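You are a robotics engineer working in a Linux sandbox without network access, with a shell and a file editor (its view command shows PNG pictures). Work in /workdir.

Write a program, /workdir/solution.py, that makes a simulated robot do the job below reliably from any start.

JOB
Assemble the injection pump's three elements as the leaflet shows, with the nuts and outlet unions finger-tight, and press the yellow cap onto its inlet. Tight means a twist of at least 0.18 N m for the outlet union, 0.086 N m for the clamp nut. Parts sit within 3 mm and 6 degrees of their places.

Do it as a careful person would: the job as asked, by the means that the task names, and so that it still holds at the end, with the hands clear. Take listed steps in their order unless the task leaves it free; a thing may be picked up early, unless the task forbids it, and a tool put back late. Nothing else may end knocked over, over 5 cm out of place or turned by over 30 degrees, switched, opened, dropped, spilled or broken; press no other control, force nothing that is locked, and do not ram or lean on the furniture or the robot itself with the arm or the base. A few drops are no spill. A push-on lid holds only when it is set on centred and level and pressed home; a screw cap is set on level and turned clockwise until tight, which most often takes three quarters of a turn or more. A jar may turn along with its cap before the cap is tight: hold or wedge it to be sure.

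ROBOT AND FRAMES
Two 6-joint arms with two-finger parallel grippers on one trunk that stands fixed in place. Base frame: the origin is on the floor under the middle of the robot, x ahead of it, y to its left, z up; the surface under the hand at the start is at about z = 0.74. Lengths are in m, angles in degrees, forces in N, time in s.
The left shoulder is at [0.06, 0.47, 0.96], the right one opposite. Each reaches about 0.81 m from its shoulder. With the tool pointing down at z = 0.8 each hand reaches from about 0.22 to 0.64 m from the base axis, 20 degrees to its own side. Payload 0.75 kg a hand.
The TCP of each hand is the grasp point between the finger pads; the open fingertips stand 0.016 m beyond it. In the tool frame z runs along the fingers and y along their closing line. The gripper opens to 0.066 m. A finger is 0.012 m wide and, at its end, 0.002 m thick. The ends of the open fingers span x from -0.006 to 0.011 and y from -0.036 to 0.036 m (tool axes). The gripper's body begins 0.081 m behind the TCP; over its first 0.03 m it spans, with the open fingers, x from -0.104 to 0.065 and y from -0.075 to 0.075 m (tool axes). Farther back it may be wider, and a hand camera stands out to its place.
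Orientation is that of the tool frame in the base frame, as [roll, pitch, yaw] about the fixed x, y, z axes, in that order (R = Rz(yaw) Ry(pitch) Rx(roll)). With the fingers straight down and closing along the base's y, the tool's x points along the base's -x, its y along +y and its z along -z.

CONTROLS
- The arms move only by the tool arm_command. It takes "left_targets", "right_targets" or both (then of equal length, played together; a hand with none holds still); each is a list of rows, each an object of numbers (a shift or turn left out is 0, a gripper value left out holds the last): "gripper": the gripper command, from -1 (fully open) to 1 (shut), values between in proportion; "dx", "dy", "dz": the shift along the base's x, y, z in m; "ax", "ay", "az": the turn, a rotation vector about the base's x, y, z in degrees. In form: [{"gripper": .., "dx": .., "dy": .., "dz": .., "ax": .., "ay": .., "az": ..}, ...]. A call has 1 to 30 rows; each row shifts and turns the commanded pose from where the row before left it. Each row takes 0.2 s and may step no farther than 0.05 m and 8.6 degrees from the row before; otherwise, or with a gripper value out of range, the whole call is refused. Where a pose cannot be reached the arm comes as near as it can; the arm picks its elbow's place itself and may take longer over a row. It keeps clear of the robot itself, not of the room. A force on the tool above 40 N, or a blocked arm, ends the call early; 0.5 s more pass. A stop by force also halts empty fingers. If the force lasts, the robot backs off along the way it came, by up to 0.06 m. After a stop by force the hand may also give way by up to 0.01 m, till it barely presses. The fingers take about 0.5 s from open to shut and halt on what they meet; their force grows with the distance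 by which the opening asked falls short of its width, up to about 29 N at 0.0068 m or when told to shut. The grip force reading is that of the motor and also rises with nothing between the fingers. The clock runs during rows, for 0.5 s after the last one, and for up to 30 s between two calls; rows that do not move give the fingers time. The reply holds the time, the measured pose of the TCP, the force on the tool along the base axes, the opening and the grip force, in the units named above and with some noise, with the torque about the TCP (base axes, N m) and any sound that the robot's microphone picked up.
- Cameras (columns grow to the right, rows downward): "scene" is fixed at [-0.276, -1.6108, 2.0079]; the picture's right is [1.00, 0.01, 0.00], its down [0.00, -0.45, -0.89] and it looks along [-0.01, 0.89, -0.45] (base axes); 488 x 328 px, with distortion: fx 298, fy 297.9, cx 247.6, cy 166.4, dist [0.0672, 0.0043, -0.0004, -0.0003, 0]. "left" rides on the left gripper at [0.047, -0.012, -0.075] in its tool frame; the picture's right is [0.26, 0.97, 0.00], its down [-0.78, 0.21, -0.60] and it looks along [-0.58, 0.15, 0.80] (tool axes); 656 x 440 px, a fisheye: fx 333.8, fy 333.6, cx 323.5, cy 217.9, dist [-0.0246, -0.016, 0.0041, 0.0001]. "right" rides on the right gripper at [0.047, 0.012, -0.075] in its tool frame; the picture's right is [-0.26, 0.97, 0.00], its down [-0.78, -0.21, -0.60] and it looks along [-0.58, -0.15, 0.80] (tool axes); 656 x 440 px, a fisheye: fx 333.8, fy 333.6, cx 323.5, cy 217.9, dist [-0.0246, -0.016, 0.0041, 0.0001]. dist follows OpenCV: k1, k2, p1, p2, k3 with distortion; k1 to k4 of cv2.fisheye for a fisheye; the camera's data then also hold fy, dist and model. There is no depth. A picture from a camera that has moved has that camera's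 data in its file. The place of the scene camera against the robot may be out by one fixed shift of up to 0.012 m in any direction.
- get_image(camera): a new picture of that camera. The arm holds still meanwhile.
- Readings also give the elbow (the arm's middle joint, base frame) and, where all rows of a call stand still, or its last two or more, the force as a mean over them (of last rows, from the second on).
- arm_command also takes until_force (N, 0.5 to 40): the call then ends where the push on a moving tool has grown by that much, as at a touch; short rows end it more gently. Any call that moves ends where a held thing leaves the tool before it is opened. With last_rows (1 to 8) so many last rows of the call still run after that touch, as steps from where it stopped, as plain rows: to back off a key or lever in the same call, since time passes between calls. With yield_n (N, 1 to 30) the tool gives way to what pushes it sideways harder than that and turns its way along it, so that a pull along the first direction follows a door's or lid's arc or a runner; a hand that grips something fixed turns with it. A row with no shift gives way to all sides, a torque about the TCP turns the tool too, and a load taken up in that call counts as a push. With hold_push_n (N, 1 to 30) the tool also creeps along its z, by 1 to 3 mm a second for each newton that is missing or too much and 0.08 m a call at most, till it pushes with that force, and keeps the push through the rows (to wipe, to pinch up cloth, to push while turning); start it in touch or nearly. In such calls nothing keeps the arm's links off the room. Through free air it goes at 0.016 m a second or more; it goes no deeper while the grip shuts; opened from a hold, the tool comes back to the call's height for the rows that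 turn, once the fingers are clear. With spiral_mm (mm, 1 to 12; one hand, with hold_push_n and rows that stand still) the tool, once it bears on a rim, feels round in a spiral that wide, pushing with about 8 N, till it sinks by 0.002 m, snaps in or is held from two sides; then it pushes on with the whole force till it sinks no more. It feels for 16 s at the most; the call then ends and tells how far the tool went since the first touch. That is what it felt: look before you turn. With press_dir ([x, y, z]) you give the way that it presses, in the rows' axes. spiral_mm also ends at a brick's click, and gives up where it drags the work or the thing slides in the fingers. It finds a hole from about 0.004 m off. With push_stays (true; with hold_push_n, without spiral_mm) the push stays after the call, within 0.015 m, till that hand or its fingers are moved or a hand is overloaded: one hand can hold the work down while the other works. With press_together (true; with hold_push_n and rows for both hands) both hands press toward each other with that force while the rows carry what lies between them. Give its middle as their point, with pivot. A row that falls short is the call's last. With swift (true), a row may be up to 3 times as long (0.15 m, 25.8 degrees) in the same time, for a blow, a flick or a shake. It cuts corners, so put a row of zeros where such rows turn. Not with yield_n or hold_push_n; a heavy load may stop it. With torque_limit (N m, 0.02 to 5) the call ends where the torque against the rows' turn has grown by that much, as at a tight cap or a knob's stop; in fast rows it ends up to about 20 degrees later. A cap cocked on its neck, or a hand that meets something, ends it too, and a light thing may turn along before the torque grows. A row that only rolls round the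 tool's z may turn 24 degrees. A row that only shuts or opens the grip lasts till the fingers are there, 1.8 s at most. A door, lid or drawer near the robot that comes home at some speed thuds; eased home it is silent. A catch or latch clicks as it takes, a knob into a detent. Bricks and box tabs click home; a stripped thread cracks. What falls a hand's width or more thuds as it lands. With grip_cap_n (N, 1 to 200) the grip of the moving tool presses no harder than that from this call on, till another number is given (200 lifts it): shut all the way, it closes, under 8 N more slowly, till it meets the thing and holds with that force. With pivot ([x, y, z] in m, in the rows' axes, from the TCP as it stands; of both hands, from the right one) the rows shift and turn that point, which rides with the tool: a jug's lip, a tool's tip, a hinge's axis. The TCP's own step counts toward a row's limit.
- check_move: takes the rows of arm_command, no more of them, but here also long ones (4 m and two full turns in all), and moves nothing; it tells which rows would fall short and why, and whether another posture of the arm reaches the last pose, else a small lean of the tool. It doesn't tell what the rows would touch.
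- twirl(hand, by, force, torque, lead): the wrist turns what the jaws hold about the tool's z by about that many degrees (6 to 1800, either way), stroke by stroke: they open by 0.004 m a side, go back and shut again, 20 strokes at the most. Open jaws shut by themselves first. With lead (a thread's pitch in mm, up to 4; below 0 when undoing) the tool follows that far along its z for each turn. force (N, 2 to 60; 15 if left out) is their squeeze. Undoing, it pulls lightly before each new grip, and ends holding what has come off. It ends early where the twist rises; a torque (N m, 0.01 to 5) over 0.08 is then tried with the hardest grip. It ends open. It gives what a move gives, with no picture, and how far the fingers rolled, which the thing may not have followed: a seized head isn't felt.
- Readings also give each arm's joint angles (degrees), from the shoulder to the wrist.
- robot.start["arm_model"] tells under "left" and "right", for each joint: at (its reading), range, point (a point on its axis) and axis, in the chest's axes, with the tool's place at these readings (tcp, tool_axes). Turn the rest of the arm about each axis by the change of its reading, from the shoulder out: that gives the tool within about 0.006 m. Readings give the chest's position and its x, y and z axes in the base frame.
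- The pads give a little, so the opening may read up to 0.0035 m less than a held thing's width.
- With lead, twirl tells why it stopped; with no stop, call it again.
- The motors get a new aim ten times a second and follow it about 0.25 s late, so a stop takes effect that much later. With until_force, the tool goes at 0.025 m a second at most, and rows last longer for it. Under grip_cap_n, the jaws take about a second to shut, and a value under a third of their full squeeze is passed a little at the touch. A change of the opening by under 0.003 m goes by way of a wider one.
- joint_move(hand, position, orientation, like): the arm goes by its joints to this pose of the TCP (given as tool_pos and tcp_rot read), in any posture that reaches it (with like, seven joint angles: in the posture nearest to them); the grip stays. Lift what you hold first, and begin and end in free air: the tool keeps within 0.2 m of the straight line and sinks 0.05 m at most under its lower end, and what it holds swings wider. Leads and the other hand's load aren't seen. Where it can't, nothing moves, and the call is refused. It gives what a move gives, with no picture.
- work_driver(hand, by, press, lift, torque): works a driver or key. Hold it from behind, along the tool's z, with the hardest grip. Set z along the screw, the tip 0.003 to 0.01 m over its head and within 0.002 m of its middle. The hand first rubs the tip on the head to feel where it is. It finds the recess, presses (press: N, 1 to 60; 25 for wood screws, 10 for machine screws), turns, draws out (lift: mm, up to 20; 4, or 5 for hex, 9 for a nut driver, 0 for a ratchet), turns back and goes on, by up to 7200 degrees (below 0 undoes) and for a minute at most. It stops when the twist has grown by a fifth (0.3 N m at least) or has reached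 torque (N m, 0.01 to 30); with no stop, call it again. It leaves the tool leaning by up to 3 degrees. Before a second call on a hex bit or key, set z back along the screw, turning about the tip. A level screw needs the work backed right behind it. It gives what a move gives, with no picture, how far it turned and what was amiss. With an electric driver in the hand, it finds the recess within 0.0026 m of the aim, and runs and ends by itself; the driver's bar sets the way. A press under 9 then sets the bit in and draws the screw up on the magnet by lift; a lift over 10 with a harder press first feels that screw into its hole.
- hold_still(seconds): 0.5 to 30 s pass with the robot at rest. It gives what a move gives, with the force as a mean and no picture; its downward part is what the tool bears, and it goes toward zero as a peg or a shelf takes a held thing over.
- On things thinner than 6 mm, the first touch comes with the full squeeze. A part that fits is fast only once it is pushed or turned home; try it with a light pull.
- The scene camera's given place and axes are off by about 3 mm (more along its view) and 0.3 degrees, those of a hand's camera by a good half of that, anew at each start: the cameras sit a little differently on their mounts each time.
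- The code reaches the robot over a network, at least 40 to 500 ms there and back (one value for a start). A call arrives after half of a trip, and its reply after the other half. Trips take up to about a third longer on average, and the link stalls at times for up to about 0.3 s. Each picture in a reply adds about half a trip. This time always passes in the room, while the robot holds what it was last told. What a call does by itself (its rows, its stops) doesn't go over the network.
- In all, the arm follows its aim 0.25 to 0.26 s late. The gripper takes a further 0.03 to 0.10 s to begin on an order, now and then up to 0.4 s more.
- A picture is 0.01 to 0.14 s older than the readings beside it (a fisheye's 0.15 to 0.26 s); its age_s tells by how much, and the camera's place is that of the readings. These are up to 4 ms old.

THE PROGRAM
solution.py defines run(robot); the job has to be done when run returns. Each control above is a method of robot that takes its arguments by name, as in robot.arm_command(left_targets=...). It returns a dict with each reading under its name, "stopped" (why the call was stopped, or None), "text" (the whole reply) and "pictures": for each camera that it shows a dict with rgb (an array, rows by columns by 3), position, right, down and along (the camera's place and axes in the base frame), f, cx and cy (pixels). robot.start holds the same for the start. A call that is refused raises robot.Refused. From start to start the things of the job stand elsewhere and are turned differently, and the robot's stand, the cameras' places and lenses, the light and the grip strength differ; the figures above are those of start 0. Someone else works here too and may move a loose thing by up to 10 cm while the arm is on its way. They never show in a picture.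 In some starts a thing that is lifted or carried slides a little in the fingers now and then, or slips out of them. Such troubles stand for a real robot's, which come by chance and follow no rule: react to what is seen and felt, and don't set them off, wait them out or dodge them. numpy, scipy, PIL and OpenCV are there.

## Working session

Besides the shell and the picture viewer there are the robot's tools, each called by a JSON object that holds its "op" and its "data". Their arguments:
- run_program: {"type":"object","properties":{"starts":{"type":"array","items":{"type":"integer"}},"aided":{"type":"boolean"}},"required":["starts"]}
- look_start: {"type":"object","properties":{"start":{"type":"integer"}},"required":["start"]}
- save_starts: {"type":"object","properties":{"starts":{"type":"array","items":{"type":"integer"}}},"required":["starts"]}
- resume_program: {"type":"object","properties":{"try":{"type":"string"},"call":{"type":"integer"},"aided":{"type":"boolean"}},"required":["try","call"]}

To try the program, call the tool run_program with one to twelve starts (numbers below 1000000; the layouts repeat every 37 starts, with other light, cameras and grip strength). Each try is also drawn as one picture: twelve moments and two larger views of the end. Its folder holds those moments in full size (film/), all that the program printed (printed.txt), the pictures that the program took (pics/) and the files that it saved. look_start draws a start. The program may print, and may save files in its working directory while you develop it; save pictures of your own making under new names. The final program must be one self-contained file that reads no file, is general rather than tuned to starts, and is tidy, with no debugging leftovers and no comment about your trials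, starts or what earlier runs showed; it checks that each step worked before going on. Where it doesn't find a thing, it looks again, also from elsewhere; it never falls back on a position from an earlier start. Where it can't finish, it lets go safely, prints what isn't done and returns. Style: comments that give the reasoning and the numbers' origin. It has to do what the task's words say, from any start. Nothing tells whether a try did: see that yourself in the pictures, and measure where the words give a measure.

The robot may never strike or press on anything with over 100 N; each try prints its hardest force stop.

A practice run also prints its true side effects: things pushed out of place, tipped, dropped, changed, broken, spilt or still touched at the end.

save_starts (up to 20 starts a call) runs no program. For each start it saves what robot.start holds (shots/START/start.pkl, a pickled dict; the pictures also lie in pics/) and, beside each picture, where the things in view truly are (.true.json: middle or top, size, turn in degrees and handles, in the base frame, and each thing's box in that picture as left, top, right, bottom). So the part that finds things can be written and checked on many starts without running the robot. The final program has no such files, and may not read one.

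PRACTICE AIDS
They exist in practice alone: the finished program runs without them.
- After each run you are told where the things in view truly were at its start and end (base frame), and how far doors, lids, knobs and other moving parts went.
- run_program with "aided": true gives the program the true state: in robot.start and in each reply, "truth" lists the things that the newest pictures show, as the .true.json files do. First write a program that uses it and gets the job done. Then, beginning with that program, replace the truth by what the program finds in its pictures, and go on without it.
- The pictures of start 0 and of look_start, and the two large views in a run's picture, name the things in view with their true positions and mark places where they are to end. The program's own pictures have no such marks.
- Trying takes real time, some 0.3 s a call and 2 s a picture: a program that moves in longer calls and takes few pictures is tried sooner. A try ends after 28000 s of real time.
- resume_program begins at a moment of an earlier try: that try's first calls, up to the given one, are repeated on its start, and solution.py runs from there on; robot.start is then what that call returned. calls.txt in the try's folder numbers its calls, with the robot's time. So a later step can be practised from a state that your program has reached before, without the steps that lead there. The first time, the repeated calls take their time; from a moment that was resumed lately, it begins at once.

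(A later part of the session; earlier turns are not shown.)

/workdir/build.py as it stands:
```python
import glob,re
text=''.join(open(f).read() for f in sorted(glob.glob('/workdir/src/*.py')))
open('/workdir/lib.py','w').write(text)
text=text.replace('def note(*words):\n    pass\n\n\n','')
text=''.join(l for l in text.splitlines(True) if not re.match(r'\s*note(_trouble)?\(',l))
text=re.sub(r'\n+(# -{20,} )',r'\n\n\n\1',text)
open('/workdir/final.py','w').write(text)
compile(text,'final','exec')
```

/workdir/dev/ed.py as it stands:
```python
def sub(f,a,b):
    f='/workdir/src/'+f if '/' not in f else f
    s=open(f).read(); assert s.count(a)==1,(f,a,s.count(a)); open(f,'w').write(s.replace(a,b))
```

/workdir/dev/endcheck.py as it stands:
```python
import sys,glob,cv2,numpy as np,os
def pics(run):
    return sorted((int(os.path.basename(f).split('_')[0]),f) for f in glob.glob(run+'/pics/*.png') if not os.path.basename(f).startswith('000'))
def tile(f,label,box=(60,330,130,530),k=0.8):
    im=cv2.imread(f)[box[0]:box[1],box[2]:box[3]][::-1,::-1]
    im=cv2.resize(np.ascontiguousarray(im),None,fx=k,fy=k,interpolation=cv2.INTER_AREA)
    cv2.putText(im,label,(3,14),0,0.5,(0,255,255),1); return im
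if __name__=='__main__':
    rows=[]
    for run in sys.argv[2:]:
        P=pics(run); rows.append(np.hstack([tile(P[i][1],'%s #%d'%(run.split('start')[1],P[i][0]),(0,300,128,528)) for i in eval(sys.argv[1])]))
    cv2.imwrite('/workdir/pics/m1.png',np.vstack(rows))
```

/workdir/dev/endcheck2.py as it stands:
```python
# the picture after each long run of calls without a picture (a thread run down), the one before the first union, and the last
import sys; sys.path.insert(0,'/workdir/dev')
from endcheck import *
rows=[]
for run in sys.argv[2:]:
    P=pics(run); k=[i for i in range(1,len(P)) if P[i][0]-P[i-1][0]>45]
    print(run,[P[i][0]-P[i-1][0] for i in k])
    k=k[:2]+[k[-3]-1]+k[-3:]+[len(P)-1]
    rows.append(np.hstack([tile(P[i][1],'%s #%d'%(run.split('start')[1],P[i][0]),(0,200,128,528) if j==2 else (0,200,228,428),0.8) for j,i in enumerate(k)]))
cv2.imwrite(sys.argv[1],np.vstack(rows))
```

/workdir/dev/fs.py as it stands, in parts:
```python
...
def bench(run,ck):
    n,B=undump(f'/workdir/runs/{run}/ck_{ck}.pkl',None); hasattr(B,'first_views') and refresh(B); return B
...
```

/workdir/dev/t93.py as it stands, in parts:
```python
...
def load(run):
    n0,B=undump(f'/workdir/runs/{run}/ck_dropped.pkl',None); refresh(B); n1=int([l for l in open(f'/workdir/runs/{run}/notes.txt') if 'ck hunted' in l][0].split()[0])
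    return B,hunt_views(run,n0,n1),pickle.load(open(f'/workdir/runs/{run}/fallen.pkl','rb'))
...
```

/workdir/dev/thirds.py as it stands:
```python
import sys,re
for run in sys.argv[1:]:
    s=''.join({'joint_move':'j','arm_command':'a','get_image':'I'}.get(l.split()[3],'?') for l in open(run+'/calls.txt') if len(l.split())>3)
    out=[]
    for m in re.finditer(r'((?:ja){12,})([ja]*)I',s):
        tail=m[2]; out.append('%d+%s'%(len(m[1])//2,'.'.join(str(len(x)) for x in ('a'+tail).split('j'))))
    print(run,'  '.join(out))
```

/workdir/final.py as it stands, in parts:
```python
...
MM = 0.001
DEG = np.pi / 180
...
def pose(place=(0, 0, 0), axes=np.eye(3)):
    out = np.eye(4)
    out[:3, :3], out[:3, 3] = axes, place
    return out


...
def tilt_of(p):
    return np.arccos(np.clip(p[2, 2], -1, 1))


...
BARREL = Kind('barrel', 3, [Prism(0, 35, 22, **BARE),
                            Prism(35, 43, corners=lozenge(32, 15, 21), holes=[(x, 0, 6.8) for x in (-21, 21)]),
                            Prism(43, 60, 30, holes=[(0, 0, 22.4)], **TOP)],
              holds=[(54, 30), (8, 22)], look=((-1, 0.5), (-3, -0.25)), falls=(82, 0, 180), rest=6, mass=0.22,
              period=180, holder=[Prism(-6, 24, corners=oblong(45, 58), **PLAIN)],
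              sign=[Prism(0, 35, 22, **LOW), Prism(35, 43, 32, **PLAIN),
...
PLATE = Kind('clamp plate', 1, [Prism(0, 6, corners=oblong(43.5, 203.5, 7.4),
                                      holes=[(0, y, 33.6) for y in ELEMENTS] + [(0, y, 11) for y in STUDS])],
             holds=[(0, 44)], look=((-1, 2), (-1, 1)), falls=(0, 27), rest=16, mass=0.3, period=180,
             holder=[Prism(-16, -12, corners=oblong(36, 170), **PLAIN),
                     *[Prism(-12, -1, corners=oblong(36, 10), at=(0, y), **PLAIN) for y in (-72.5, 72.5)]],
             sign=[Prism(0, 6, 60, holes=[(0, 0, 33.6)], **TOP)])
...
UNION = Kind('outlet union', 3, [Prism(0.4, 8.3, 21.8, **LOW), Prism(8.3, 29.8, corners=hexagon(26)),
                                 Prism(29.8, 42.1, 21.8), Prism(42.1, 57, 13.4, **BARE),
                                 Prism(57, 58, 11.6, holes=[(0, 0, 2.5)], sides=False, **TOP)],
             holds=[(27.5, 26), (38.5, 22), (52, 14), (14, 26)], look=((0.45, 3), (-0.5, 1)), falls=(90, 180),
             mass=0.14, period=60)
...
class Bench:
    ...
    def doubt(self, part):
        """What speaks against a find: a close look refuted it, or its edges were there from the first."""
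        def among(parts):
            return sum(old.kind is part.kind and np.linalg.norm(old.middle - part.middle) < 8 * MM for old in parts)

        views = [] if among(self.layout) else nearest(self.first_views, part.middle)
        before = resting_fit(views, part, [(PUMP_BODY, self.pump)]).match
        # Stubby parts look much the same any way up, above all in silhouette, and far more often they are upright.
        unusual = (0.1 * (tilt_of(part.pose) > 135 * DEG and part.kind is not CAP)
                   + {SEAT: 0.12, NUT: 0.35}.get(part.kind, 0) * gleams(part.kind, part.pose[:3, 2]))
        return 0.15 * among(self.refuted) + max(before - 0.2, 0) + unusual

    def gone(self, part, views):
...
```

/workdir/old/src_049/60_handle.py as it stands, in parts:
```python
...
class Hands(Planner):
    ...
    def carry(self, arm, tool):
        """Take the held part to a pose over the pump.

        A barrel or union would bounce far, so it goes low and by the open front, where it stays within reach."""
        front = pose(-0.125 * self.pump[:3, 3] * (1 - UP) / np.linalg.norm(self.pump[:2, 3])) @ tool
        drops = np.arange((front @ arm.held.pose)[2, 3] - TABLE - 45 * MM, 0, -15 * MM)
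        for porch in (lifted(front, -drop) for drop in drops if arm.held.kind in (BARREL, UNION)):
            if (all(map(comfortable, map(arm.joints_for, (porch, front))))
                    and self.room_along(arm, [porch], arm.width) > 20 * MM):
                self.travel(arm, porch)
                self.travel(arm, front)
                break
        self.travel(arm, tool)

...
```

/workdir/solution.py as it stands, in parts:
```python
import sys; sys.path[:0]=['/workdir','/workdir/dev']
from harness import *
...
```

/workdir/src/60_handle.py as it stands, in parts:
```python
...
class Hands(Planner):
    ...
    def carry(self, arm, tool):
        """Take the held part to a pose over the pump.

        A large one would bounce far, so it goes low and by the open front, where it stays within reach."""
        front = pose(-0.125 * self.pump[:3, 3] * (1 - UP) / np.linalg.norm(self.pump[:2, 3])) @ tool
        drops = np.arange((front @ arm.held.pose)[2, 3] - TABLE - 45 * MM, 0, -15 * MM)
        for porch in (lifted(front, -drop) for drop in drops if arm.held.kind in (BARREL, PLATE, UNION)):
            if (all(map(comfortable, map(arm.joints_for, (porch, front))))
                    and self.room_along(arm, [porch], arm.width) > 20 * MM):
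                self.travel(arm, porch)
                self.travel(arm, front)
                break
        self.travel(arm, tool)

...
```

```bash
cd /workdir && python3 - <<'EOF'
import sys; sys.path[:0]=['/workdir/dev']
from ed import sub
sub('src/60_handle.py','''        A large one would bounce far, so it goes low and by the open front, where it stays within reach."""''','''        A barrel or union would bounce far, so it goes low and by the open front, where it stays within reach."""''')
sub('src/60_handle.py','if arm.held.kind in (BARREL, PLATE, UNION)):','if arm.held.kind in (BARREL, UNION)):')
sub('src/50_bench.py','''            return sum(old.kind is part.kind and np.linalg.norm(old.middle - part.middle) < 8 * MM for old in parts)
''','''            return [old for old in parts if old.kind is part.kind and np.linalg.norm(old.middle - part.middle) < 8 * MM]
''')
sub('src/50_bench.py','''        return 0.15 * among(self.refuted) + max(before - 0.2, 0) + unusual
''','''        # A refuted find says less against the same part lying another way.
        refuted = sum(0.15 if old.pose[:3, 2] @ part.pose[:3, 2] > 0.7 else 0.06 for old in among(self.refuted))
        return refuted + max(before - 0.2, 0) + unusual
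''')
EOF
python3 build.py && cp final.py solution.py && awk 'length>120' final.py; python3 -m pyflakes final.py 2>&1 | head; cat > dev/t_doubt.py <<'EOF'
import sys; sys.path[:0]=['/workdir','/workdir/dev']
from fs import *
import glob
ck=sorted(glob.glob('/workdir/runs/051_start8/ck_trouble*.pkl'),key=lambda f:int(f.split('trouble')[1][:-4]))
for f in ck:
    B=bench('051_start8',os.path.basename(f)[3:-4])
    if B.refuted:
        p=B.refuted[0]; print(f,[ (r.kind.name,round(tilt_of(r.pose)/DEG)) for r in B.refuted],B.doubt(p),B.doubt(B.loose[0])); break
EOF
python3 dev/t_doubt.py; grep -n -E "note|Truth|open\(|import " solution.py; python3 -c "import runpy; print('run' in runpy.run_path('solution.py'))"; du -sh runs; df -h /workdir | tail -1; free -m | head -2; cp final.py old/final_r2.py; rm -rf old/src_052; cp -r src old/src_052
```

```text
python3.13: No module named pyflakes
/workdir/runs/051_start8/ck_trouble208.pkl [('clamp nut', 0)] 0.15 0.0
1:import collections
2:import contextlib
3:import functools
4:import itertools
6:import cv2
7:import numpy as np
8:from scipy.spatial.transform import Rotation
1427:        """Take note of the missing parts that these views show at least so convincingly.
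True
15G	runs
/dev/vda        252G   16G   66G  20% /
               total        used        free      shared  buff/cache   available
Mem:            3984         474        3341          13         428        3509
```

{"op": "run_program", "data": {"starts": [32,33,34,35,36,66,67,75,76,78]}}

```text
start 32: the program ran to its end; ended at 2028 s after 983 calls; force stops 0; side effects: none; picture: runs/052_start32/film.png
truly, at the start (base frame, m): delivery spring middle [0.487, -0.219, 0.755], turned -68.0 degrees; delivery spring middle [0.495, -0.267, 0.755], turned -93.0 degrees; delivery spring middle [0.491, -0.316, 0.755], turned -81.0 degrees; clamp plate middle [0.65, -0.28, 0.759], turned -90.0 degrees; outlet union middle [0.585, -0.21, 0.769], turned -107.0 degrees; outlet union middle [0.569, -0.269, 0.769], turned -108.0 degrees; outlet union middle [0.571, -0.321, 0.769], turned -71.0 degrees; clamp nut middle [0.484, -0.431, 0.746], turned -106.0 degrees; dust cap middle [0.602, 0.406, 0.748], turned -104.0 degrees
truly, at the end (base frame, m): flanged barrel middle [0.565, -0.02, 0.858], turned -89.0 degrees; flanged barrel middle [0.565, 0.03, 0.858], turned -89.0 degrees; flanged barrel middle [0.565, 0.08, 0.858], turned -91.0 degrees; clamp plate middle [0.565, 0.029, 0.873], turned -90.0 degrees; outlet union middle [0.565, 0.03, 0.909], turned -122.0 degrees; outlet union middle [0.565, 0.08, 0.909], turned -122.0 degrees; outlet union middle [0.565, -0.02, 0.909], turned -103.0 degrees; clamp nut middle [0.565, 0.12, 0.881], turned -48.0 degrees; dust cap middle [0.507, 0.102, 0.855], turned -135.0 degrees

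start 33: the program ran to its end; ended at 1995 s after 1033 calls; force stops 0; side effects: none; picture: runs/052_start33/film.png
truly, at the start (base frame, m): flanged barrel middle [0.65, 0.363, 0.776], turned -90.0 degrees; valve seat middle [0.504, 0.394, 0.751], turned -62.0 degrees; delivery valve middle [0.495, 0.353, 0.759], turned -90.0 degrees; delivery spring middle [0.496, -0.201, 0.755], turned -95.0 degrees; flanged barrel middle [0.65, 0.305, 0.776], turned -90.0 degrees; valve seat middle [0.454, 0.231, 0.751], turned -91.0 degrees; delivery valve middle [0.495, 0.295, 0.759], turned -90.0 degrees; delivery spring middle [0.486, -0.232, 0.755], turned -91.0 degrees; flanged barrel middle [0.65, 0.247, 0.776], turned -90.0 degrees; valve seat middle [0.537, 0.2, 0.751], turned -100.0 degrees; delivery valve middle [0.495, 0.237, 0.759], turned -90.0 degrees; delivery spring middle [0.494, -0.292, 0.755], turned -80.0 degrees; clamp plate middle [0.65, -0.28, 0.759], turned -90.0 degrees; outlet union middle [0.595, -0.192, 0.769], turned -82.0 degrees; outlet union middle [0.562, -0.264, 0.769], turned -74.0 degrees; outlet union middle [0.442, -0.282, 0.769], turned -96.0 degrees
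truly, at the end (base frame, m): flanged barrel middle [0.565, 0.03, 0.858], turned -89.0 degrees; flanged barrel middle [0.565, 0.08, 0.858], turned -91.0 degrees; clamp plate middle [0.565, 0.029, 0.873], turned -90.0 degrees; outlet union middle [0.565, 0.03, 0.909], turned -118.0 degrees; outlet union middle [0.565, -0.02, 0.909], turned -39.0 degrees; outlet union middle [0.565, 0.08, 0.909], turned -119.0 degrees; clamp nut middle [0.565, 0.12, 0.881], turned -39.0 degrees; dust cap middle [0.507, 0.102, 0.855], turned -120.0 degrees
valve seat at y = -50 mm: the valve seat is no longer where it was
delivery spring at y = 0 mm: the jaws did not close on the delivery spring as they should

start 34: the program ran to its end; ended at 3018 s after 1405 calls; force stops 0; side effects: none; picture: runs/052_start34/film.png
truly, at the start (base frame, m): flanged barrel middle [0.65, 0.363, 0.776], turned -90.0 degrees; valve seat middle [0.459, 0.31, 0.751], turned -80.0 degrees; delivery valve middle [0.495, 0.353, 0.759], turned -90.0 degrees; delivery spring middle [0.495, -0.192, 0.755], turned -90.0 degrees; flanged barrel middle [0.65, 0.305, 0.776], turned -90.0 degrees; valve seat middle [0.505, 0.197, 0.751], turned -100.0 degrees; delivery valve middle [0.495, 0.295, 0.759], turned -90.0 degrees; delivery spring middle [0.487, -0.232, 0.755], turned -84.0 degrees; flanged barrel middle [0.65, 0.247, 0.776], turned -90.0 degrees; valve seat middle [0.579, 0.261, 0.751], turned -62.0 degrees; delivery valve middle [0.495, 0.237, 0.759], turned -90.0 degrees; delivery spring middle [0.502, -0.316, 0.755], turned -83.0 degrees; clamp plate middle [0.65, -0.28, 0.759], turned -90.0 degrees; outlet union middle [0.591, -0.186, 0.769], turned -79.0 degrees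; outlet union middle [0.595, -0.281, 0.769], turned -87.0 degrees; outlet union middle [0.561, -0.33, 0.769], turned -97.0 degrees
truly, at the end (base frame, m): flanged barrel middle [0.565, 0.03, 0.858], turned -89.0 degrees; delivery spring middle [0.375, -0.043, 0.749], turned -163.0 degrees; clamp plate middle [0.565, 0.03, 0.873], turned -90.0 degrees; outlet union middle [0.38, 0.017, 0.769], turned 161.0 degrees; outlet union middle [0.565, -0.02, 0.909], turned -41.0 degrees; outlet union middle [0.565, 0.03, 0.909], turned -122.0 degrees
delivery valve at y = 50 mm: the jaws did not close on the delivery valve as they should
delivery valve at y = 50 mm: the jaws did not close on the delivery valve as they should
delivery valve at y = 50 mm: seen only faintly
outlet union at y = 50 mm: the outlet union does not go in
outlet union at y = 50 mm: the outlet union does not go in
outlet union at y = 50 mm: the outlet union does not go in
outlet union at y = 50 mm: the outlet union does not go in
Stopped: the outlet union at y = 50 mm could not be fitted. Not done: outlet union at y = 50 mm, dust cap.

start 35: the program ran to its end; ended at 1982 s after 965 calls; force stops 0; side effects: none; picture: runs/052_start35/film.png
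truly, at the start (base frame, m): flanged barrel middle [0.65, 0.363, 0.776], turned -90.0 degrees; delivery valve middle [0.495, 0.353, 0.759], turned -90.0 degrees; delivery spring middle [0.504, -0.204, 0.755], turned -88.0 degrees; flanged barrel middle [0.65, 0.305, 0.776], turned -90.0 degrees; valve seat middle [0.439, 0.286, 0.751], turned -85.0 degrees; delivery valve middle [0.495, 0.295, 0.759], turned -90.0 degrees; delivery spring middle [0.494, -0.261, 0.755], turned -87.0 degrees; flanged barrel middle [0.65, 0.247, 0.776], turned -90.0 degrees; valve seat middle [0.435, 0.22, 0.751], turned -89.0 degrees; delivery valve middle [0.495, 0.237, 0.759], turned -90.0 degrees; clamp plate middle [0.65, -0.28, 0.759], turned -90.0 degrees; outlet union middle [0.576, -0.202, 0.769], turned -103.0 degrees; outlet union middle [0.454, -0.141, 0.769], turned -71.0 degrees; outlet union middle [0.576, -0.288, 0.769], turned -117.0 degrees; clamp nut middle [0.61, -0.434, 0.746], turned -87.0 degrees; dust cap middle [0.444, 0.344, 0.748], turned -93.0 degrees
truly, at the end (base frame, m): flanged barrel middle [0.565, 0.03, 0.858], turned -89.0 degrees; flanged barrel middle [0.565, 0.08, 0.858], turned -91.0 degrees; clamp plate middle [0.565, 0.029, 0.873], turned -90.0 degrees; outlet union middle [0.565, 0.08, 0.909], turned -68.0 degrees; outlet union middle [0.565, 0.03, 0.909], turned -122.0 degrees; outlet union middle [0.565, -0.02, 0.909], turned -161.0 degrees; clamp nut middle [0.565, 0.12, 0.881], turned -48.0 degrees; dust cap middle [0.507, 0.102, 0.855], turned -173.0 degrees

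start 36: the program ran to its end; ended at 2474 s after 1111 calls; force stops 0; side effects: none; picture: runs/052_start36/film.png
truly, at the start (base frame, m): flanged barrel middle [0.65, 0.363, 0.776], turned -90.0 degrees; delivery valve middle [0.495, 0.353, 0.759], turned -90.0 degrees; delivery spring middle [0.502, -0.206, 0.755], turned -92.0 degrees; flanged barrel middle [0.65, 0.305, 0.776], turned -90.0 degrees; valve seat middle [0.589, 0.29, 0.751], turned -117.0 degrees; delivery valve middle [0.495, 0.295, 0.759], turned -90.0 degrees; delivery spring middle [0.496, -0.271, 0.755], turned -90.0 degrees; flanged barrel middle [0.65, 0.247, 0.776], turned -90.0 degrees; valve seat middle [0.466, 0.179, 0.751], turned -64.0 degrees; delivery valve middle [0.495, 0.237, 0.759], turned -90.0 degrees; delivery spring middle [0.495, -0.308, 0.755], turned -90.0 degrees; clamp plate middle [0.65, -0.28, 0.759], turned -90.0 degrees; outlet union middle [0.682, -0.138, 0.769], turned -54.0 degrees; outlet union middle [0.557, -0.264, 0.769], turned -126.0 degrees; outlet union middle [0.582, -0.33, 0.769], turned -80.0 degrees
truly, at the end (base frame, m): flanged barrel middle [0.565, 0.03, 0.858], turned -90.0 degrees; flanged barrel middle [0.565, 0.08, 0.858], turned 89.0 degrees; flanged barrel middle [0.565, -0.02, 0.858], turned -90.0 degrees; clamp plate middle [0.565, 0.03, 0.873], turned -90.0 degrees; outlet union middle [0.565, 0.08, 0.909], turned -61.0 degrees; outlet union middle [0.565, -0.02, 0.909], turned -161.0 degrees; outlet union middle [0.565, 0.03, 0.909], turned -59.0 degrees; clamp nut middle [0.565, 0.12, 0.881], turned 160.0 degrees; dust cap middle [0.507, 0.102, 0.855], turned -52.0 degrees
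barrel at y = 50 mm: the barrel slipped out

start 66: the program ran to its end; ended at 2196 s after 967 calls; force stops 0; side effects: none; picture: runs/052_start66/film.png
truly, at the start (base frame, m): flanged barrel middle [0.65, 0.363, 0.776], turned -90.0 degrees; valve seat middle [0.564, 0.351, 0.751], turned -113.0 degrees; delivery valve middle [0.495, 0.353, 0.759], turned -90.0 degrees; delivery spring middle [0.494, -0.22, 0.755], turned -78.0 degrees; flanged barrel middle [0.65, 0.305, 0.776], turned -90.0 degrees; valve seat middle [0.566, 0.284, 0.751], turned -71.0 degrees; delivery valve middle [0.495, 0.295, 0.759], turned -90.0 degrees; delivery spring middle [0.495, -0.25, 0.755], turned -90.0 degrees; flanged barrel middle [0.65, 0.247, 0.776], turned -90.0 degrees; valve seat middle [0.605, 0.196, 0.751], turned -77.0 degrees; delivery valve middle [0.495, 0.237, 0.759], turned -90.0 degrees; delivery spring middle [0.487, -0.285, 0.755], turned -89.0 degrees; clamp plate middle [0.65, -0.28, 0.759], turned -90.0 degrees; outlet union middle [0.437, -0.063, 0.769], turned -107.0 degrees; outlet union middle [0.576, -0.249, 0.769], turned -85.0 degrees; outlet union middle [0.577, -0.3, 0.769], turned -76.0 degrees
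truly, at the end (base frame, m): flanged barrel middle [0.565, 0.03, 0.858], turned -89.0 degrees; flanged barrel middle [0.565, 0.08, 0.858], turned -91.0 degrees; clamp plate middle [0.565, 0.031, 0.873], turned -90.0 degrees; outlet union middle [0.565, 0.03, 0.909], turned -121.0 degrees; outlet union middle [0.565, -0.02, 0.909], turned -41.0 degrees; outlet union middle [0.565, 0.08, 0.909], turned -122.0 degrees; clamp nut middle [0.565, 0.12, 0.881], turned -73.0 degrees; dust cap middle [0.507, 0.102, 0.855], turned -151.0 degrees

start 67: the program ran to its end; ended at 2034 s after 1025 calls; force stops 0; side effects: none; picture: runs/052_start67/film.png
truly, at the start (base frame, m): flanged barrel middle [0.65, 0.363, 0.776], turned -90.0 degrees; valve seat middle [0.531, 0.256, 0.751], turned -105.0 degrees; delivery valve middle [0.495, 0.353, 0.759], turned -90.0 degrees; delivery spring middle [0.504, -0.195, 0.755], turned -87.0 degrees; flanged barrel middle [0.65, 0.305, 0.776], turned -90.0 degrees; valve seat middle [0.452, 0.159, 0.751], turned -113.0 degrees; delivery valve middle [0.495, 0.295, 0.759], turned -90.0 degrees; delivery spring middle [0.5, -0.223, 0.755], turned -88.0 degrees; flanged barrel middle [0.65, 0.247, 0.776], turned -90.0 degrees; valve seat middle [0.576, 0.235, 0.751], turned -81.0 degrees; delivery valve middle [0.495, 0.237, 0.759], turned -90.0 degrees; delivery spring middle [0.493, -0.278, 0.755], turned -82.0 degrees; clamp plate middle [0.65, -0.28, 0.759], turned -90.0 degrees; outlet union middle [0.554, -0.204, 0.769], turned -86.0 degrees; outlet union middle [0.574, -0.272, 0.769], turned -111.0 degrees; outlet union middle [0.575, -0.332, 0.769], turned -82.0 degrees
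truly, at the end (base frame, m): flanged barrel middle [0.565, -0.02, 0.858], turned -90.0 degrees; flanged barrel middle [0.565, 0.03, 0.858], turned -89.0 degrees; flanged barrel middle [0.565, 0.08, 0.858], turned -91.0 degrees; clamp plate middle [0.565, 0.029, 0.873], turned -90.0 degrees; outlet union middle [0.565, 0.03, 0.909], turned -121.0 degrees; outlet union middle [0.565, 0.08, 0.909], turned -123.0 degrees; outlet union middle [0.565, -0.02, 0.909], turned -40.0 degrees; clamp nut middle [0.565, 0.12, 0.881], turned -73.0 degrees; dust cap middle [0.507, 0.102, 0.855], turned -159.0 degrees

start 75: the program ran to its end; ended at 2051 s after 976 calls; force stops 0; side effects: none; picture: runs/052_start75/film.png
truly, at the start (base frame, m): flanged barrel middle [0.65, 0.363, 0.776], turned -90.0 degrees; valve seat middle [0.551, 0.361, 0.751], turned -93.0 degrees; delivery valve middle [0.495, 0.353, 0.759], turned -90.0 degrees; delivery spring middle [0.488, -0.183, 0.755], turned -84.0 degrees; flanged barrel middle [0.65, 0.305, 0.776], turned -90.0 degrees; valve seat middle [0.443, 0.211, 0.751], turned -110.0 degrees; delivery valve middle [0.495, 0.295, 0.759], turned -90.0 degrees; delivery spring middle [0.503, -0.245, 0.755], turned -83.0 degrees; flanged barrel middle [0.65, 0.247, 0.776], turned -90.0 degrees; valve seat middle [0.564, 0.237, 0.751], turned -118.0 degrees; delivery valve middle [0.495, 0.237, 0.759], turned -90.0 degrees; delivery spring middle [0.491, -0.3, 0.755], turned -83.0 degrees; clamp plate middle [0.65, -0.28, 0.759], turned -90.0 degrees; outlet union middle [0.582, -0.195, 0.769], turned -71.0 degrees; outlet union middle [0.594, -0.276, 0.769], turned -83.0 degrees; outlet union middle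 [0.569, -0.329, 0.769], turned -93.0 degrees
truly, at the end (base frame, m): flanged barrel middle [0.565, -0.02, 0.858], turned -90.0 degrees; flanged barrel middle [0.565, 0.03, 0.858], turned -90.0 degrees; flanged barrel middle [0.565, 0.08, 0.858], turned -91.0 degrees; clamp plate middle [0.565, 0.03, 0.873], turned -90.0 degrees; outlet union middle [0.565, 0.08, 0.909], turned -122.0 degrees; outlet union middle [0.565, -0.02, 0.909], turned -42.0 degrees; outlet union middle [0.565, 0.03, 0.909], turned -122.0 degrees; clamp nut middle [0.565, 0.12, 0.881], turned -48.0 degrees; dust cap middle [0.507, 0.102, 0.855], turned -136.0 degrees

start 76: the program ran to its end; ended at 1966 s after 959 calls; force stops 0; side effects: none; picture: runs/052_start76/film.png
truly, at the start (base frame, m): flanged barrel middle [0.65, 0.363, 0.776], turned -90.0 degrees; delivery valve middle [0.495, 0.353, 0.759], turned -90.0 degrees; delivery spring middle [0.487, -0.206, 0.755], turned -89.0 degrees; flanged barrel middle [0.65, 0.305, 0.776], turned -90.0 degrees; delivery valve middle [0.495, 0.295, 0.759], turned -90.0 degrees; delivery spring middle [0.501, -0.259, 0.755], turned -94.0 degrees; valve seat middle [0.545, 0.208, 0.751], turned -97.0 degrees; delivery valve middle [0.495, 0.237, 0.759], turned -90.0 degrees; clamp plate middle [0.65, -0.28, 0.759], turned -90.0 degrees; outlet union middle [0.443, -0.076, 0.769], turned -74.0 degrees; outlet union middle [0.595, -0.205, 0.769], turned -71.0 degrees; outlet union middle [0.465, -0.359, 0.769], turned -87.0 degrees; clamp nut middle [0.552, -0.295, 0.746], turned -115.0 degrees
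truly, at the end (base frame, m): flanged barrel middle [0.565, 0.03, 0.858], turned -89.0 degrees; flanged barrel middle [0.565, 0.08, 0.858], turned -91.0 degrees; clamp plate middle [0.565, 0.03, 0.873], turned -90.0 degrees; outlet union middle [0.565, 0.03, 0.909], turned -61.0 degrees; outlet union middle [0.565, 0.08, 0.909], turned -121.0 degrees; outlet union middle [0.565, -0.02, 0.909], turned -40.0 degrees; clamp nut middle [0.565, 0.12, 0.881], turned -44.0 degrees; dust cap middle [0.507, 0.102, 0.855], turned -137.0 degrees

start 78: the program ran to its end; ended at 2064 s after 1068 calls; force stops 0; side effects: none; picture: runs/052_start78/film.png
truly, at the start (base frame, m): flanged barrel middle [0.65, 0.363, 0.776], turned -90.0 degrees; valve seat middle [0.552, 0.343, 0.751], turned -76.0 degrees; delivery valve middle [0.495, 0.353, 0.759], turned -90.0 degrees; delivery spring middle [0.504, -0.183, 0.755], turned -93.0 degrees; flanged barrel middle [0.65, 0.305, 0.776], turned -90.0 degrees; valve seat middle [0.455, 0.253, 0.751], turned -83.0 degrees; delivery valve middle [0.495, 0.295, 0.759], turned -90.0 degrees; delivery spring middle [0.488, -0.221, 0.755], turned -95.0 degrees; flanged barrel middle [0.65, 0.247, 0.776], turned -90.0 degrees; valve seat middle [0.54, 0.225, 0.751], turned -79.0 degrees; delivery valve middle [0.495, 0.237, 0.759], turned -90.0 degrees; delivery spring middle [0.488, -0.258, 0.755], turned -95.0 degrees; clamp plate middle [0.65, -0.28, 0.759], turned -90.0 degrees; outlet union middle [0.585, -0.217, 0.769], turned -91.0 degrees; outlet union middle [0.585, -0.265, 0.769], turned -106.0 degrees; outlet union middle [0.547, -0.33, 0.769], turned -103.0 degrees
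truly, at the end (base frame, m): flanged barrel middle [0.565, -0.02, 0.858], turned -89.0 degrees; flanged barrel middle [0.565, 0.08, 0.858], turned -91.0 degrees; flanged barrel middle [0.565, 0.03, 0.858], turned -90.0 degrees; clamp plate middle [0.565, 0.029, 0.873], turned -90.0 degrees; outlet union middle [0.565, 0.08, 0.909], turned -122.0 degrees; outlet union middle [0.565, -0.02, 0.909], turned -161.0 degrees; outlet union middle [0.565, 0.03, 0.909], turned -120.0 degrees; clamp nut middle [0.565, 0.12, 0.881], turned -45.0 degrees; dust cap middle [0.507, 0.102, 0.855], turned -142.0 degrees
delivery valve at y = -50 mm: the jaws did not close on the delivery valve as they should
```

```bash
cd /workdir; python3 dev/thirds.py runs/052_*; cat runs/052_start34/printed.txt; ls runs/052_start34 runs/052_start34/pics | head -20; ls runs/052_start34/pics/*.png | wc -l; cat dev/show.py; head -5 runs/052_start34/calls.txt | cut -c1-250; python3 dev/endcheck2.py pics/m1.png runs/052_start{32,33,35,36,66}; python3 dev/endcheck2.py pics/m2.png runs/052_start{67,75,76,78}
```

```text
runs/052_start32 34+4.4.4.3.2.0  34+4.4.4.2.0  22+4.4.4.2.0  22+4.4.4.2.0  22+4.4.4.2.0
runs/052_start33 34+4.4.4.3.2.0  34+4.4.4.2.0  22+4.4.4.2.0  22+4.4.4.2.0  22+4.4.4.2.0
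runs/052_start34 34+4.4.4.3.2.0  34+4.4.4.2.0  22+4.4.4.2.0  22+4.4.4.2.0
runs/052_start35 34+4.4.4.2.2.0  34+4.4.4.2.0  22+4.4.4.2.0  22+4.4.4.2.0  22+4.4.4.2.0
runs/052_start36 34+4.4.4.3.2.0  34+4.4.4.3.2.0  22+4.4.4.2.0  22+4.4.4.2.0  22+4.4.4.2.0
runs/052_start66 34+4.4.4.2.2.0  34+4.4.4.2.2.0  22+4.4.4.2.0  22+4.4.4.2.0  22+4.4.4.2.0
runs/052_start67 34+4.4.4.2.2.0  34+4.4.4.2.2.0  22+4.4.4.2.0  22+4.4.4.2.0  22+4.4.4.2.0
runs/052_start75 34+4.4.4.2.2.0  34+4.4.4.2.0  22+4.4.4.2.0  22+4.4.4.2.0  22+4.4.4.2.0
runs/052_start76 34+4.4.4.2.2.0  34+4.4.4.2.0  22+4.4.4.2.0  22+4.4.4.2.0  22+4.4.4.2.0
runs/052_start78 34+4.4.4.2.2.0  34+4.4.4.2.0  22+4.4.4.2.0  22+4.4.4.2.0  22+4.4.4.2.0
delivery valve at y = 50 mm: the jaws did not close on the delivery valve as they should
delivery valve at y = 50 mm: the jaws did not close on the delivery valve as they should
delivery valve at y = 50 mm: seen only faintly
outlet union at y = 50 mm: the outlet union does not go in
outlet union at y = 50 mm: the outlet union does not go in
outlet union at y = 50 mm: the outlet union does not go in
outlet union at y = 50 mm: the outlet union does not go in
Stopped: the outlet union at y = 50 mm could not be fitted. Not done: outlet union at y = 50 mm, dust cap.
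runs/052_start34:
calls.txt
film
film.png
pics
printed.txt
solution.py

runs/052_start34/pics:
000_left.json
000_left.png
000_right.json
000_right.png
000_scene.json
000_scene.png
007_left.json
007_left.png
011_left.json
011_left.png
014_left.json
213
import sys; sys.path.insert(0,'/workdir/dev')
from endcheck import *
ims=[]
for a in sys.argv[1:]:
    run,ns=a.split(':'); P=dict(pics('/workdir/runs/'+run))
    for n in ns.split(','):
        if n.endswith('f'): ims.append(tile(P[int(n[:-1])],'%s #%s'%(run.split('start')[1],n),(0,440,35,622),320/587))
        else: ims.append(tile(P[int(n)],'%s #%s'%(run.split('start')[1],n),(0,240,168,488),1))
ims=[cv2.resize(i,(320,240)) for i in ims]
while len(ims)%4: ims.append(ims[0]*0)
cv2.imwrite('/workdir/pics/m1.png',np.vstack([np.hstack(ims[i:i+4]) for i in range(0,len(ims),4)]))
1 0.9 s joint_move
2 4.7 s arm_command
3 5.7 s joint_move
4 7.8 s arm_command
5 8.8 s joint_move
runs/052_start32 [102, 98, 70, 71, 71]
runs/052_start33 [103, 95, 75, 75, 72]
runs/052_start35 [102, 95, 72, 69, 71]
runs/052_start36 [98, 105, 71, 70, 74]
runs/052_start66 [105, 100, 72, 72, 70]
runs/052_start67 [104, 108, 73, 72, 75]
runs/052_start75 [104, 98, 74, 73, 73]
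runs/052_start76 [100, 98, 72, 72, 69]
runs/052_start78 [102, 95, 70, 70, 73]
```

View /workdir/runs/052_start34/film.png

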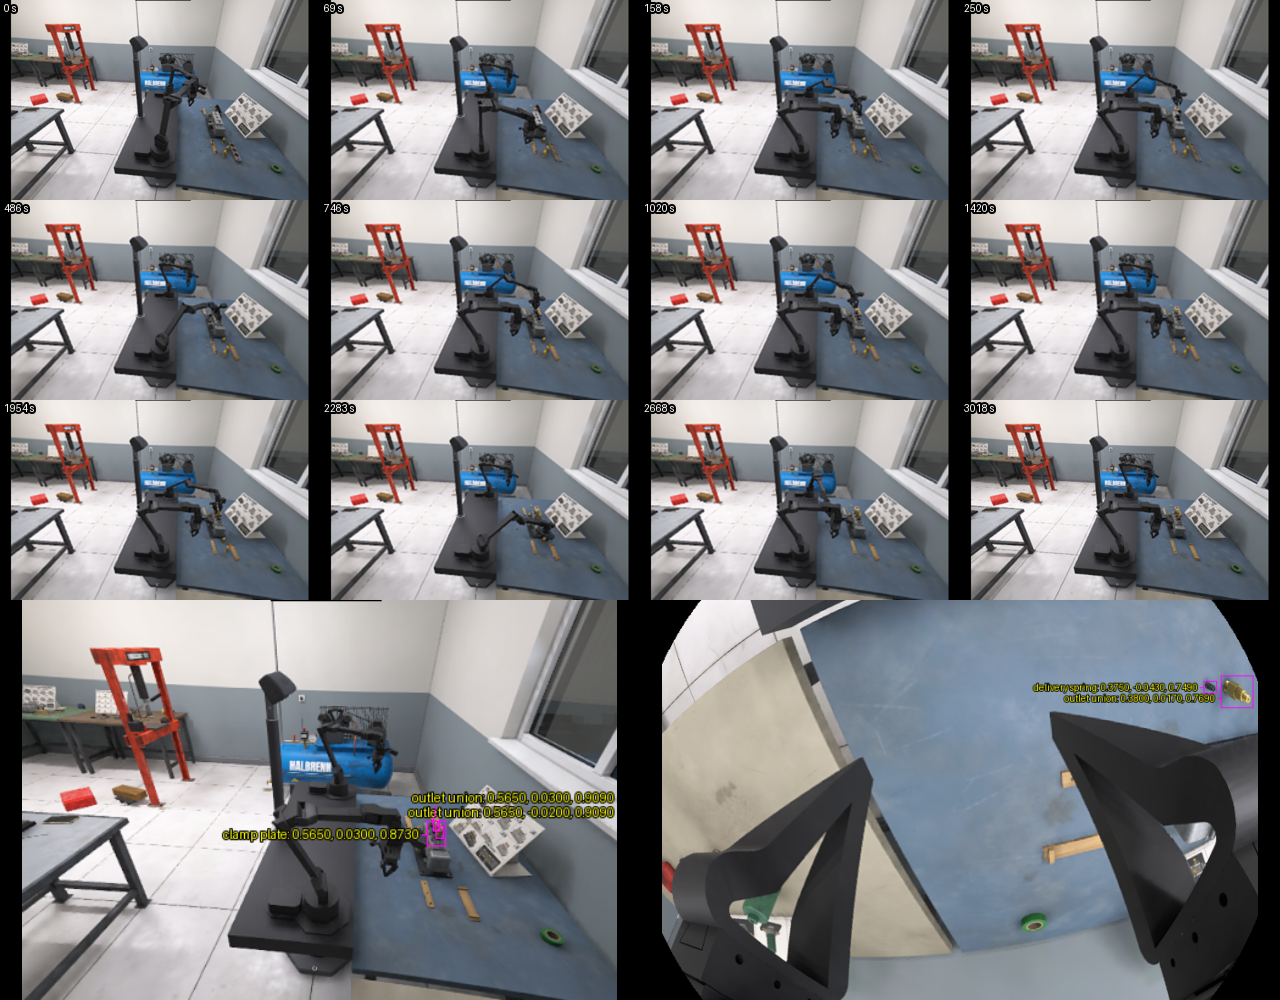

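View /workdir/pics/m1.png

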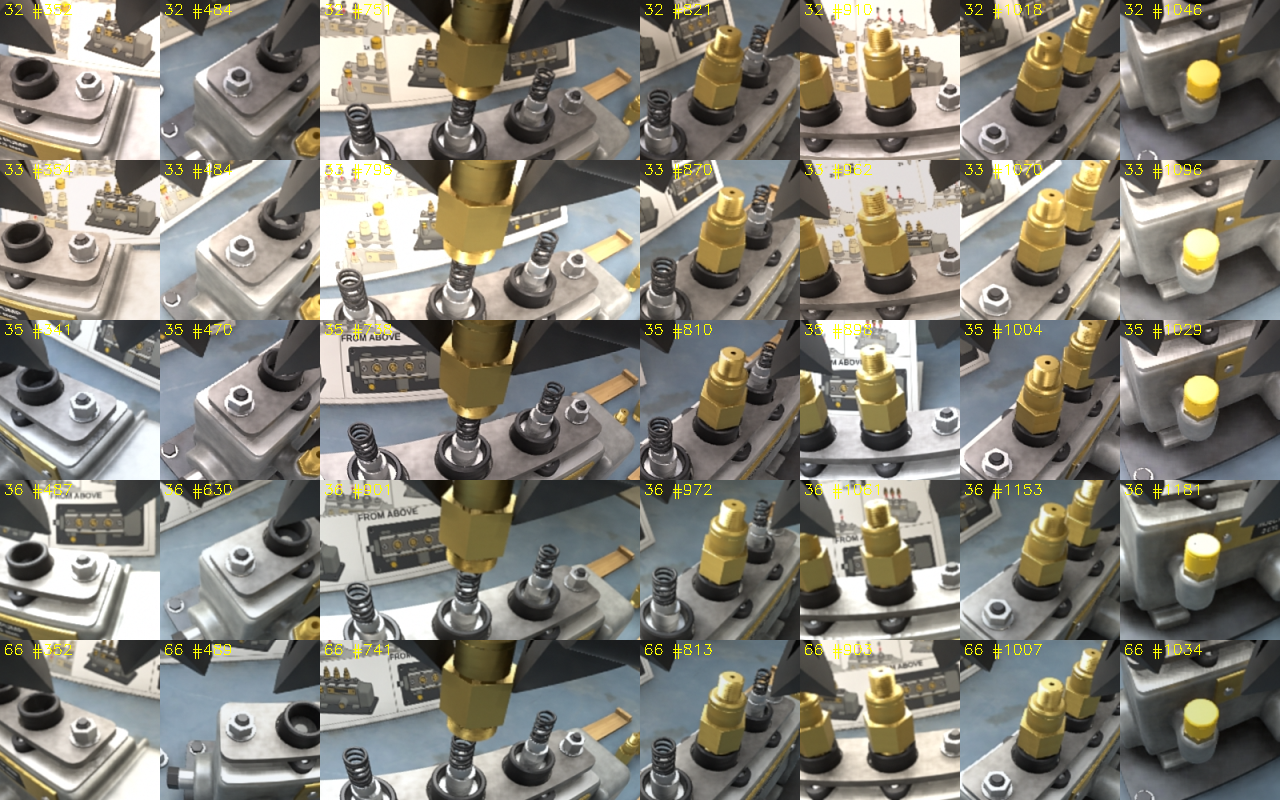

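View /workdir/pics/m2.png

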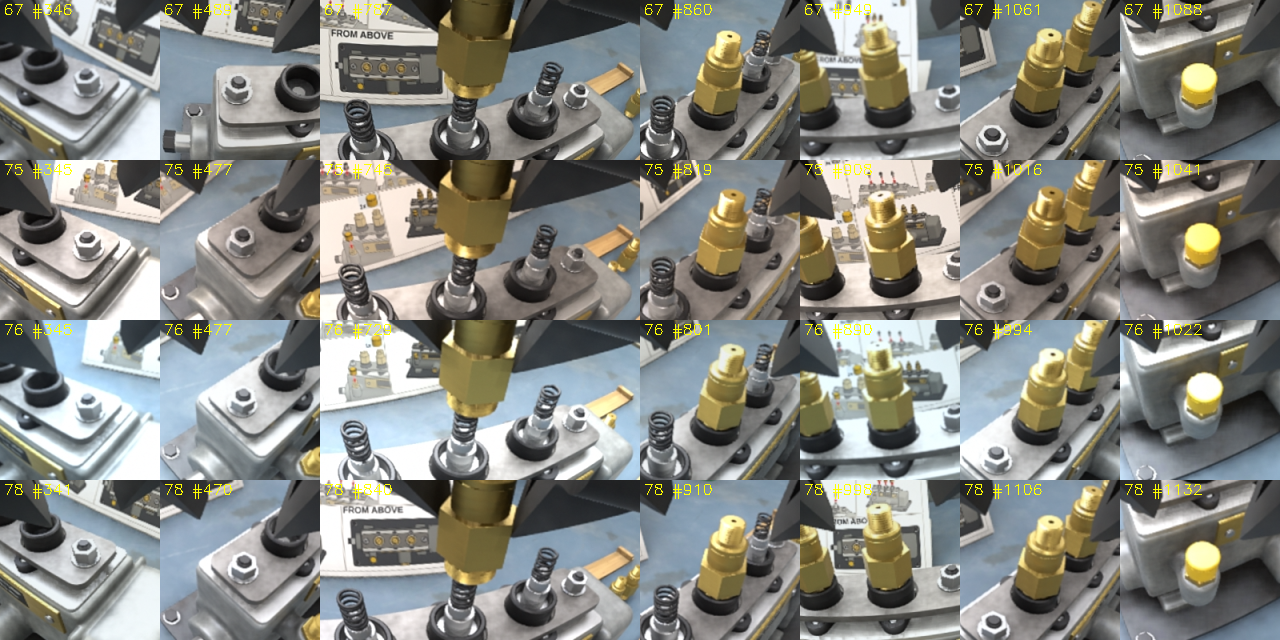

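```bash
cd /workdir && python3 - <<'EOF'
import glob,json,os
import numpy as np
for run,lo,hi in (('052_start34',440,900),('052_start78',440,640)):
    out=[]
    for f in sorted(glob.glob(f'runs/{run}/pics/*.json'),key=lambda f:int(os.path.basename(f).split('_')[0])):
        n=int(os.path.basename(f).split('_')[0])
        if lo<=n<=hi:
            d=json.load(open(f)); out.append('%d%s(%s)'%(n,os.path.basename(f).split('_')[1][0],','.join('%d'%(100*x) for x in d['position'])))
    print(run,' '.join(out))
EOF
cat dev/endcheck.py | head -30
```

```text
052_start34 482l(50,19,102) 486l(32,28,83) 494l(36,29,83) 499l(49,5,95) 509l(46,8,98) 512l(46,23,87) 520l(50,24,85) 524l(49,7,97) 536l(47,10,101) 539l(45,29,88) 545l(46,27,86) 549l(49,12,98) 559l(47,14,102) 562l(42,41,85) 570l(44,37,85) 575l(48,3,96) 582l(45,6,100) 585l(44,34,88) 591l(45,31,86) 597l(49,7,98) 608l(47,9,102) 611l(43,44,89) 620l(42,37,102) 623l(33,37,102) 626l(46,28,102) 629l(51,37,102) 633l(37,47,102) 636l(28,28,103) 639l(42,19,102) 642l(33,20,103) 645l(50,46,101) 648l(25,36,103) 651l(54,29,101) 654l(51,20,101) 657l(42,29,89) 666l(42,37,102) 670l(33,37,102) 673l(46,28,102) 676l(52,37,101) 679l(37,47,102) 682l(28,28,103) 685l(42,19,102) 688l(33,20,103) 691l(50,46,102) 694l(55,29,101) 697l(25,36,103) 700l(51,20,101) 703l(25,12,104) 706l(28,6,103) 711r(28,-7,102) 714r(25,-13,103) 717r(42,-20,102) 720r(32,-21,102) 723r(51,-21,101) 726r(46,-29,102) 729r(28,-29,102) 732r(54,-30,100) 735r(42,-38,102) 738r(33,-38,102) 741r(25,-37,103) 744r(51,-38,101) 747r(49,-47,101) 750r(37,-48,102) 756l(41,38,89) 764l(46,39,89) 769l(49,13,97) 778l(46,15,100) 781l(44,22,106) 784l(38,14,106) 788r(40,-1,106) 793l(42,19,102) 796l(51,20,101) 799l(28,6,103) 802l(33,20,103) 805l(46,28,102) 808l(54,29,101) 811l(25,12,104) 814l(28,28,103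) 817l(42,37,102) 820l(51,37,101) 824r(28,-7,102) 827r(42,-20,102) 831l(33,37,102) 834l(25,35,103) 837l(50,46,102) 841l(37,47,102) 845r(51,-21,101) 848r(25,-13,103) 851r(33,-21,102) 854r(46,-29,102) 857r(54,-30,100) 860r(28,-29,102) 863r(42,-38,102) 866r(51,-38,101) 869r(33,-38,102) 872r(25,-37,103) 875r(49,-47,101) 878r(37,-48,102) 882r(33,-24,81) 890r(38,-23,81) 895r(49,1,94)
052_start78 470l(51,20,101) 474l(37,36,83) 481l(40,32,83) 486l(48,3,94) 497l(45,6,97) 501l(42,19,86) 507l(45,20,84) 511l(49,8,96) 520l(46,10,100) 523l(45,30,88) 532l(48,31,86) 536l(50,12,98) 547l(47,14,101) 550l(41,35,84) 559l(42,20,102) 563l(33,21,102) 566l(46,29,102) 569l(51,21,101) 572l(28,29,102) 575l(42,38,102) 578l(33,38,102) 581l(54,30,100) 584l(51,38,101) 587l(28,7,102) 590l(25,13,103) 593l(25,37,103) 596l(36,48,102) 599l(49,47,101) 604r(27,-6,102) 607r(25,-12,103) 610r(42,-19,102) 613r(33,-20,102) 616r(51,-20,101) 619r(46,-28,102) 622r(27,-28,102) 625r(54,-29,100) 628r(42,-37,102) 631r(33,-37,102) 634r(51,-37,101) 637r(25,-36,103) 640r(49,-46,101)
import sys,glob,cv2,numpy as np,os
def pics(run):
    return sorted((int(os.path.basename(f).split('_')[0]),f) for f in glob.glob(run+'/pics/*.png') if not os.path.basename(f).startswith('000'))
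def tile(f,label,box=(60,330,130,530),k=0.8):
    im=cv2.imread(f)[box[0]:box[1],box[2]:box[3]][::-1,::-1]
    im=cv2.resize(np.ascontiguousarray(im),None,fx=k,fy=k,interpolation=cv2.INTER_AREA)
    cv2.putText(im,label,(3,14),0,0.5,(0,255,255),1); return im
if __name__=='__main__':
    rows=[]
    for run in sys.argv[2:]:
        P=pics(run); rows.append(np.hstack([tile(P[i][1],'%s #%d'%(run.split('start')[1],P[i][0]),(0,300,128,528)) for i in eval(sys.argv[1])]))
    cv2.imwrite('/workdir/pics/m1.png',np.vstack(rows))
```

```bash
cd /workdir && python3 dev/show.py 052_start34:562,585,611,620f,657,666f,756,764,769,778,781,784 052_start78:550,559f,566f,575f; grep -n -E "^(5[6-9][0-9]|6[0-2][0-9]) " runs/052_start34/calls.txt | tr '\n' ';' | cut -c1-2500
```

```text
560:560 1186.2 s get_image;561:561 1188.5 s arm_command;562:562 1189.6 s joint_move;563:563 1189.9 s get_image;564:564 1192.9 s arm_command;565:565 1193.9 s joint_move;566:566 1194.2 s get_image;567:567 1196.2 s arm_command;568:568 1197.2 s joint_move;569:569 1197.6 s get_image;570:570 1203.3 s arm_command;571:571 1204.3 s joint_move;572:572 1204.6 s get_image;573:573 1207.4 s arm_command;574:574 1208.5 s joint_move;575:575 1208.8 s get_image;576:576 1211.8 s arm_command;577:577 1212.8 s joint_move;578:578 1213.1 s get_image;579:579 1215.5 s arm_command;580:580 1216.5 s joint_move;581:581 1216.8 s get_image;582:582 1220.6 s arm_command;583:583 1221.7 s joint_move;584:584 1222.0 s get_image;585:585 1225.8 s arm_command;586:586 1226.8 s joint_move;587:587 1227.1 s get_image;588:588 1230.9 s arm_command;589:589 1232.0 s joint_move;590:590 1232.3 s get_image;591:591 1234.3 s arm_command;592:592 1235.3 s joint_move;593:593 1235.7 s get_image;594:594 1246.2 s arm_command;595:595 1247.2 s joint_move;596:596 1247.5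 s get_image;597:597 1251.5 s arm_command;598:598 1252.6 s arm_command;599:599 1253.6 s joint_move;600:600 1254.8 s arm_command;601:601 1256.0 s arm_command;602:602 1260.3 s arm_command;603:603 1263.9 s arm_command;604:604 1264.9 s joint_move;605:605 1265.2 s get_image;606:606 1267.7 s arm_command;607:607 1268.7 s joint_move;608:608 1269.0 s get_image;609:609 1272.0 s arm_command;610:610 1273.0 s joint_move;611:611 1273.3 s get_image;612:612 1275.3 s arm_command;613:613 1276.4 s joint_move;614:614 1276.7 s get_image;615:615 1282.6 s arm_command;616:616 1283.7 s joint_move;617:617 1284.0 s get_image;618:618 1286.8 s arm_command;619:619 1287.8 s joint_move;620:620 1288.1 s get_image;621:621 1291.1 s arm_command;622:622 1292.1 s joint_move;623:623 1292.4 s get_image;624:624 1294.8 s arm_command;625:625 1295.8 s joint_move;626:626 1296.2 s get_image;627:627 1299.9 s arm_command;628:628 1301.0 s joint_move;629:629 1301.3 s get_image;
```

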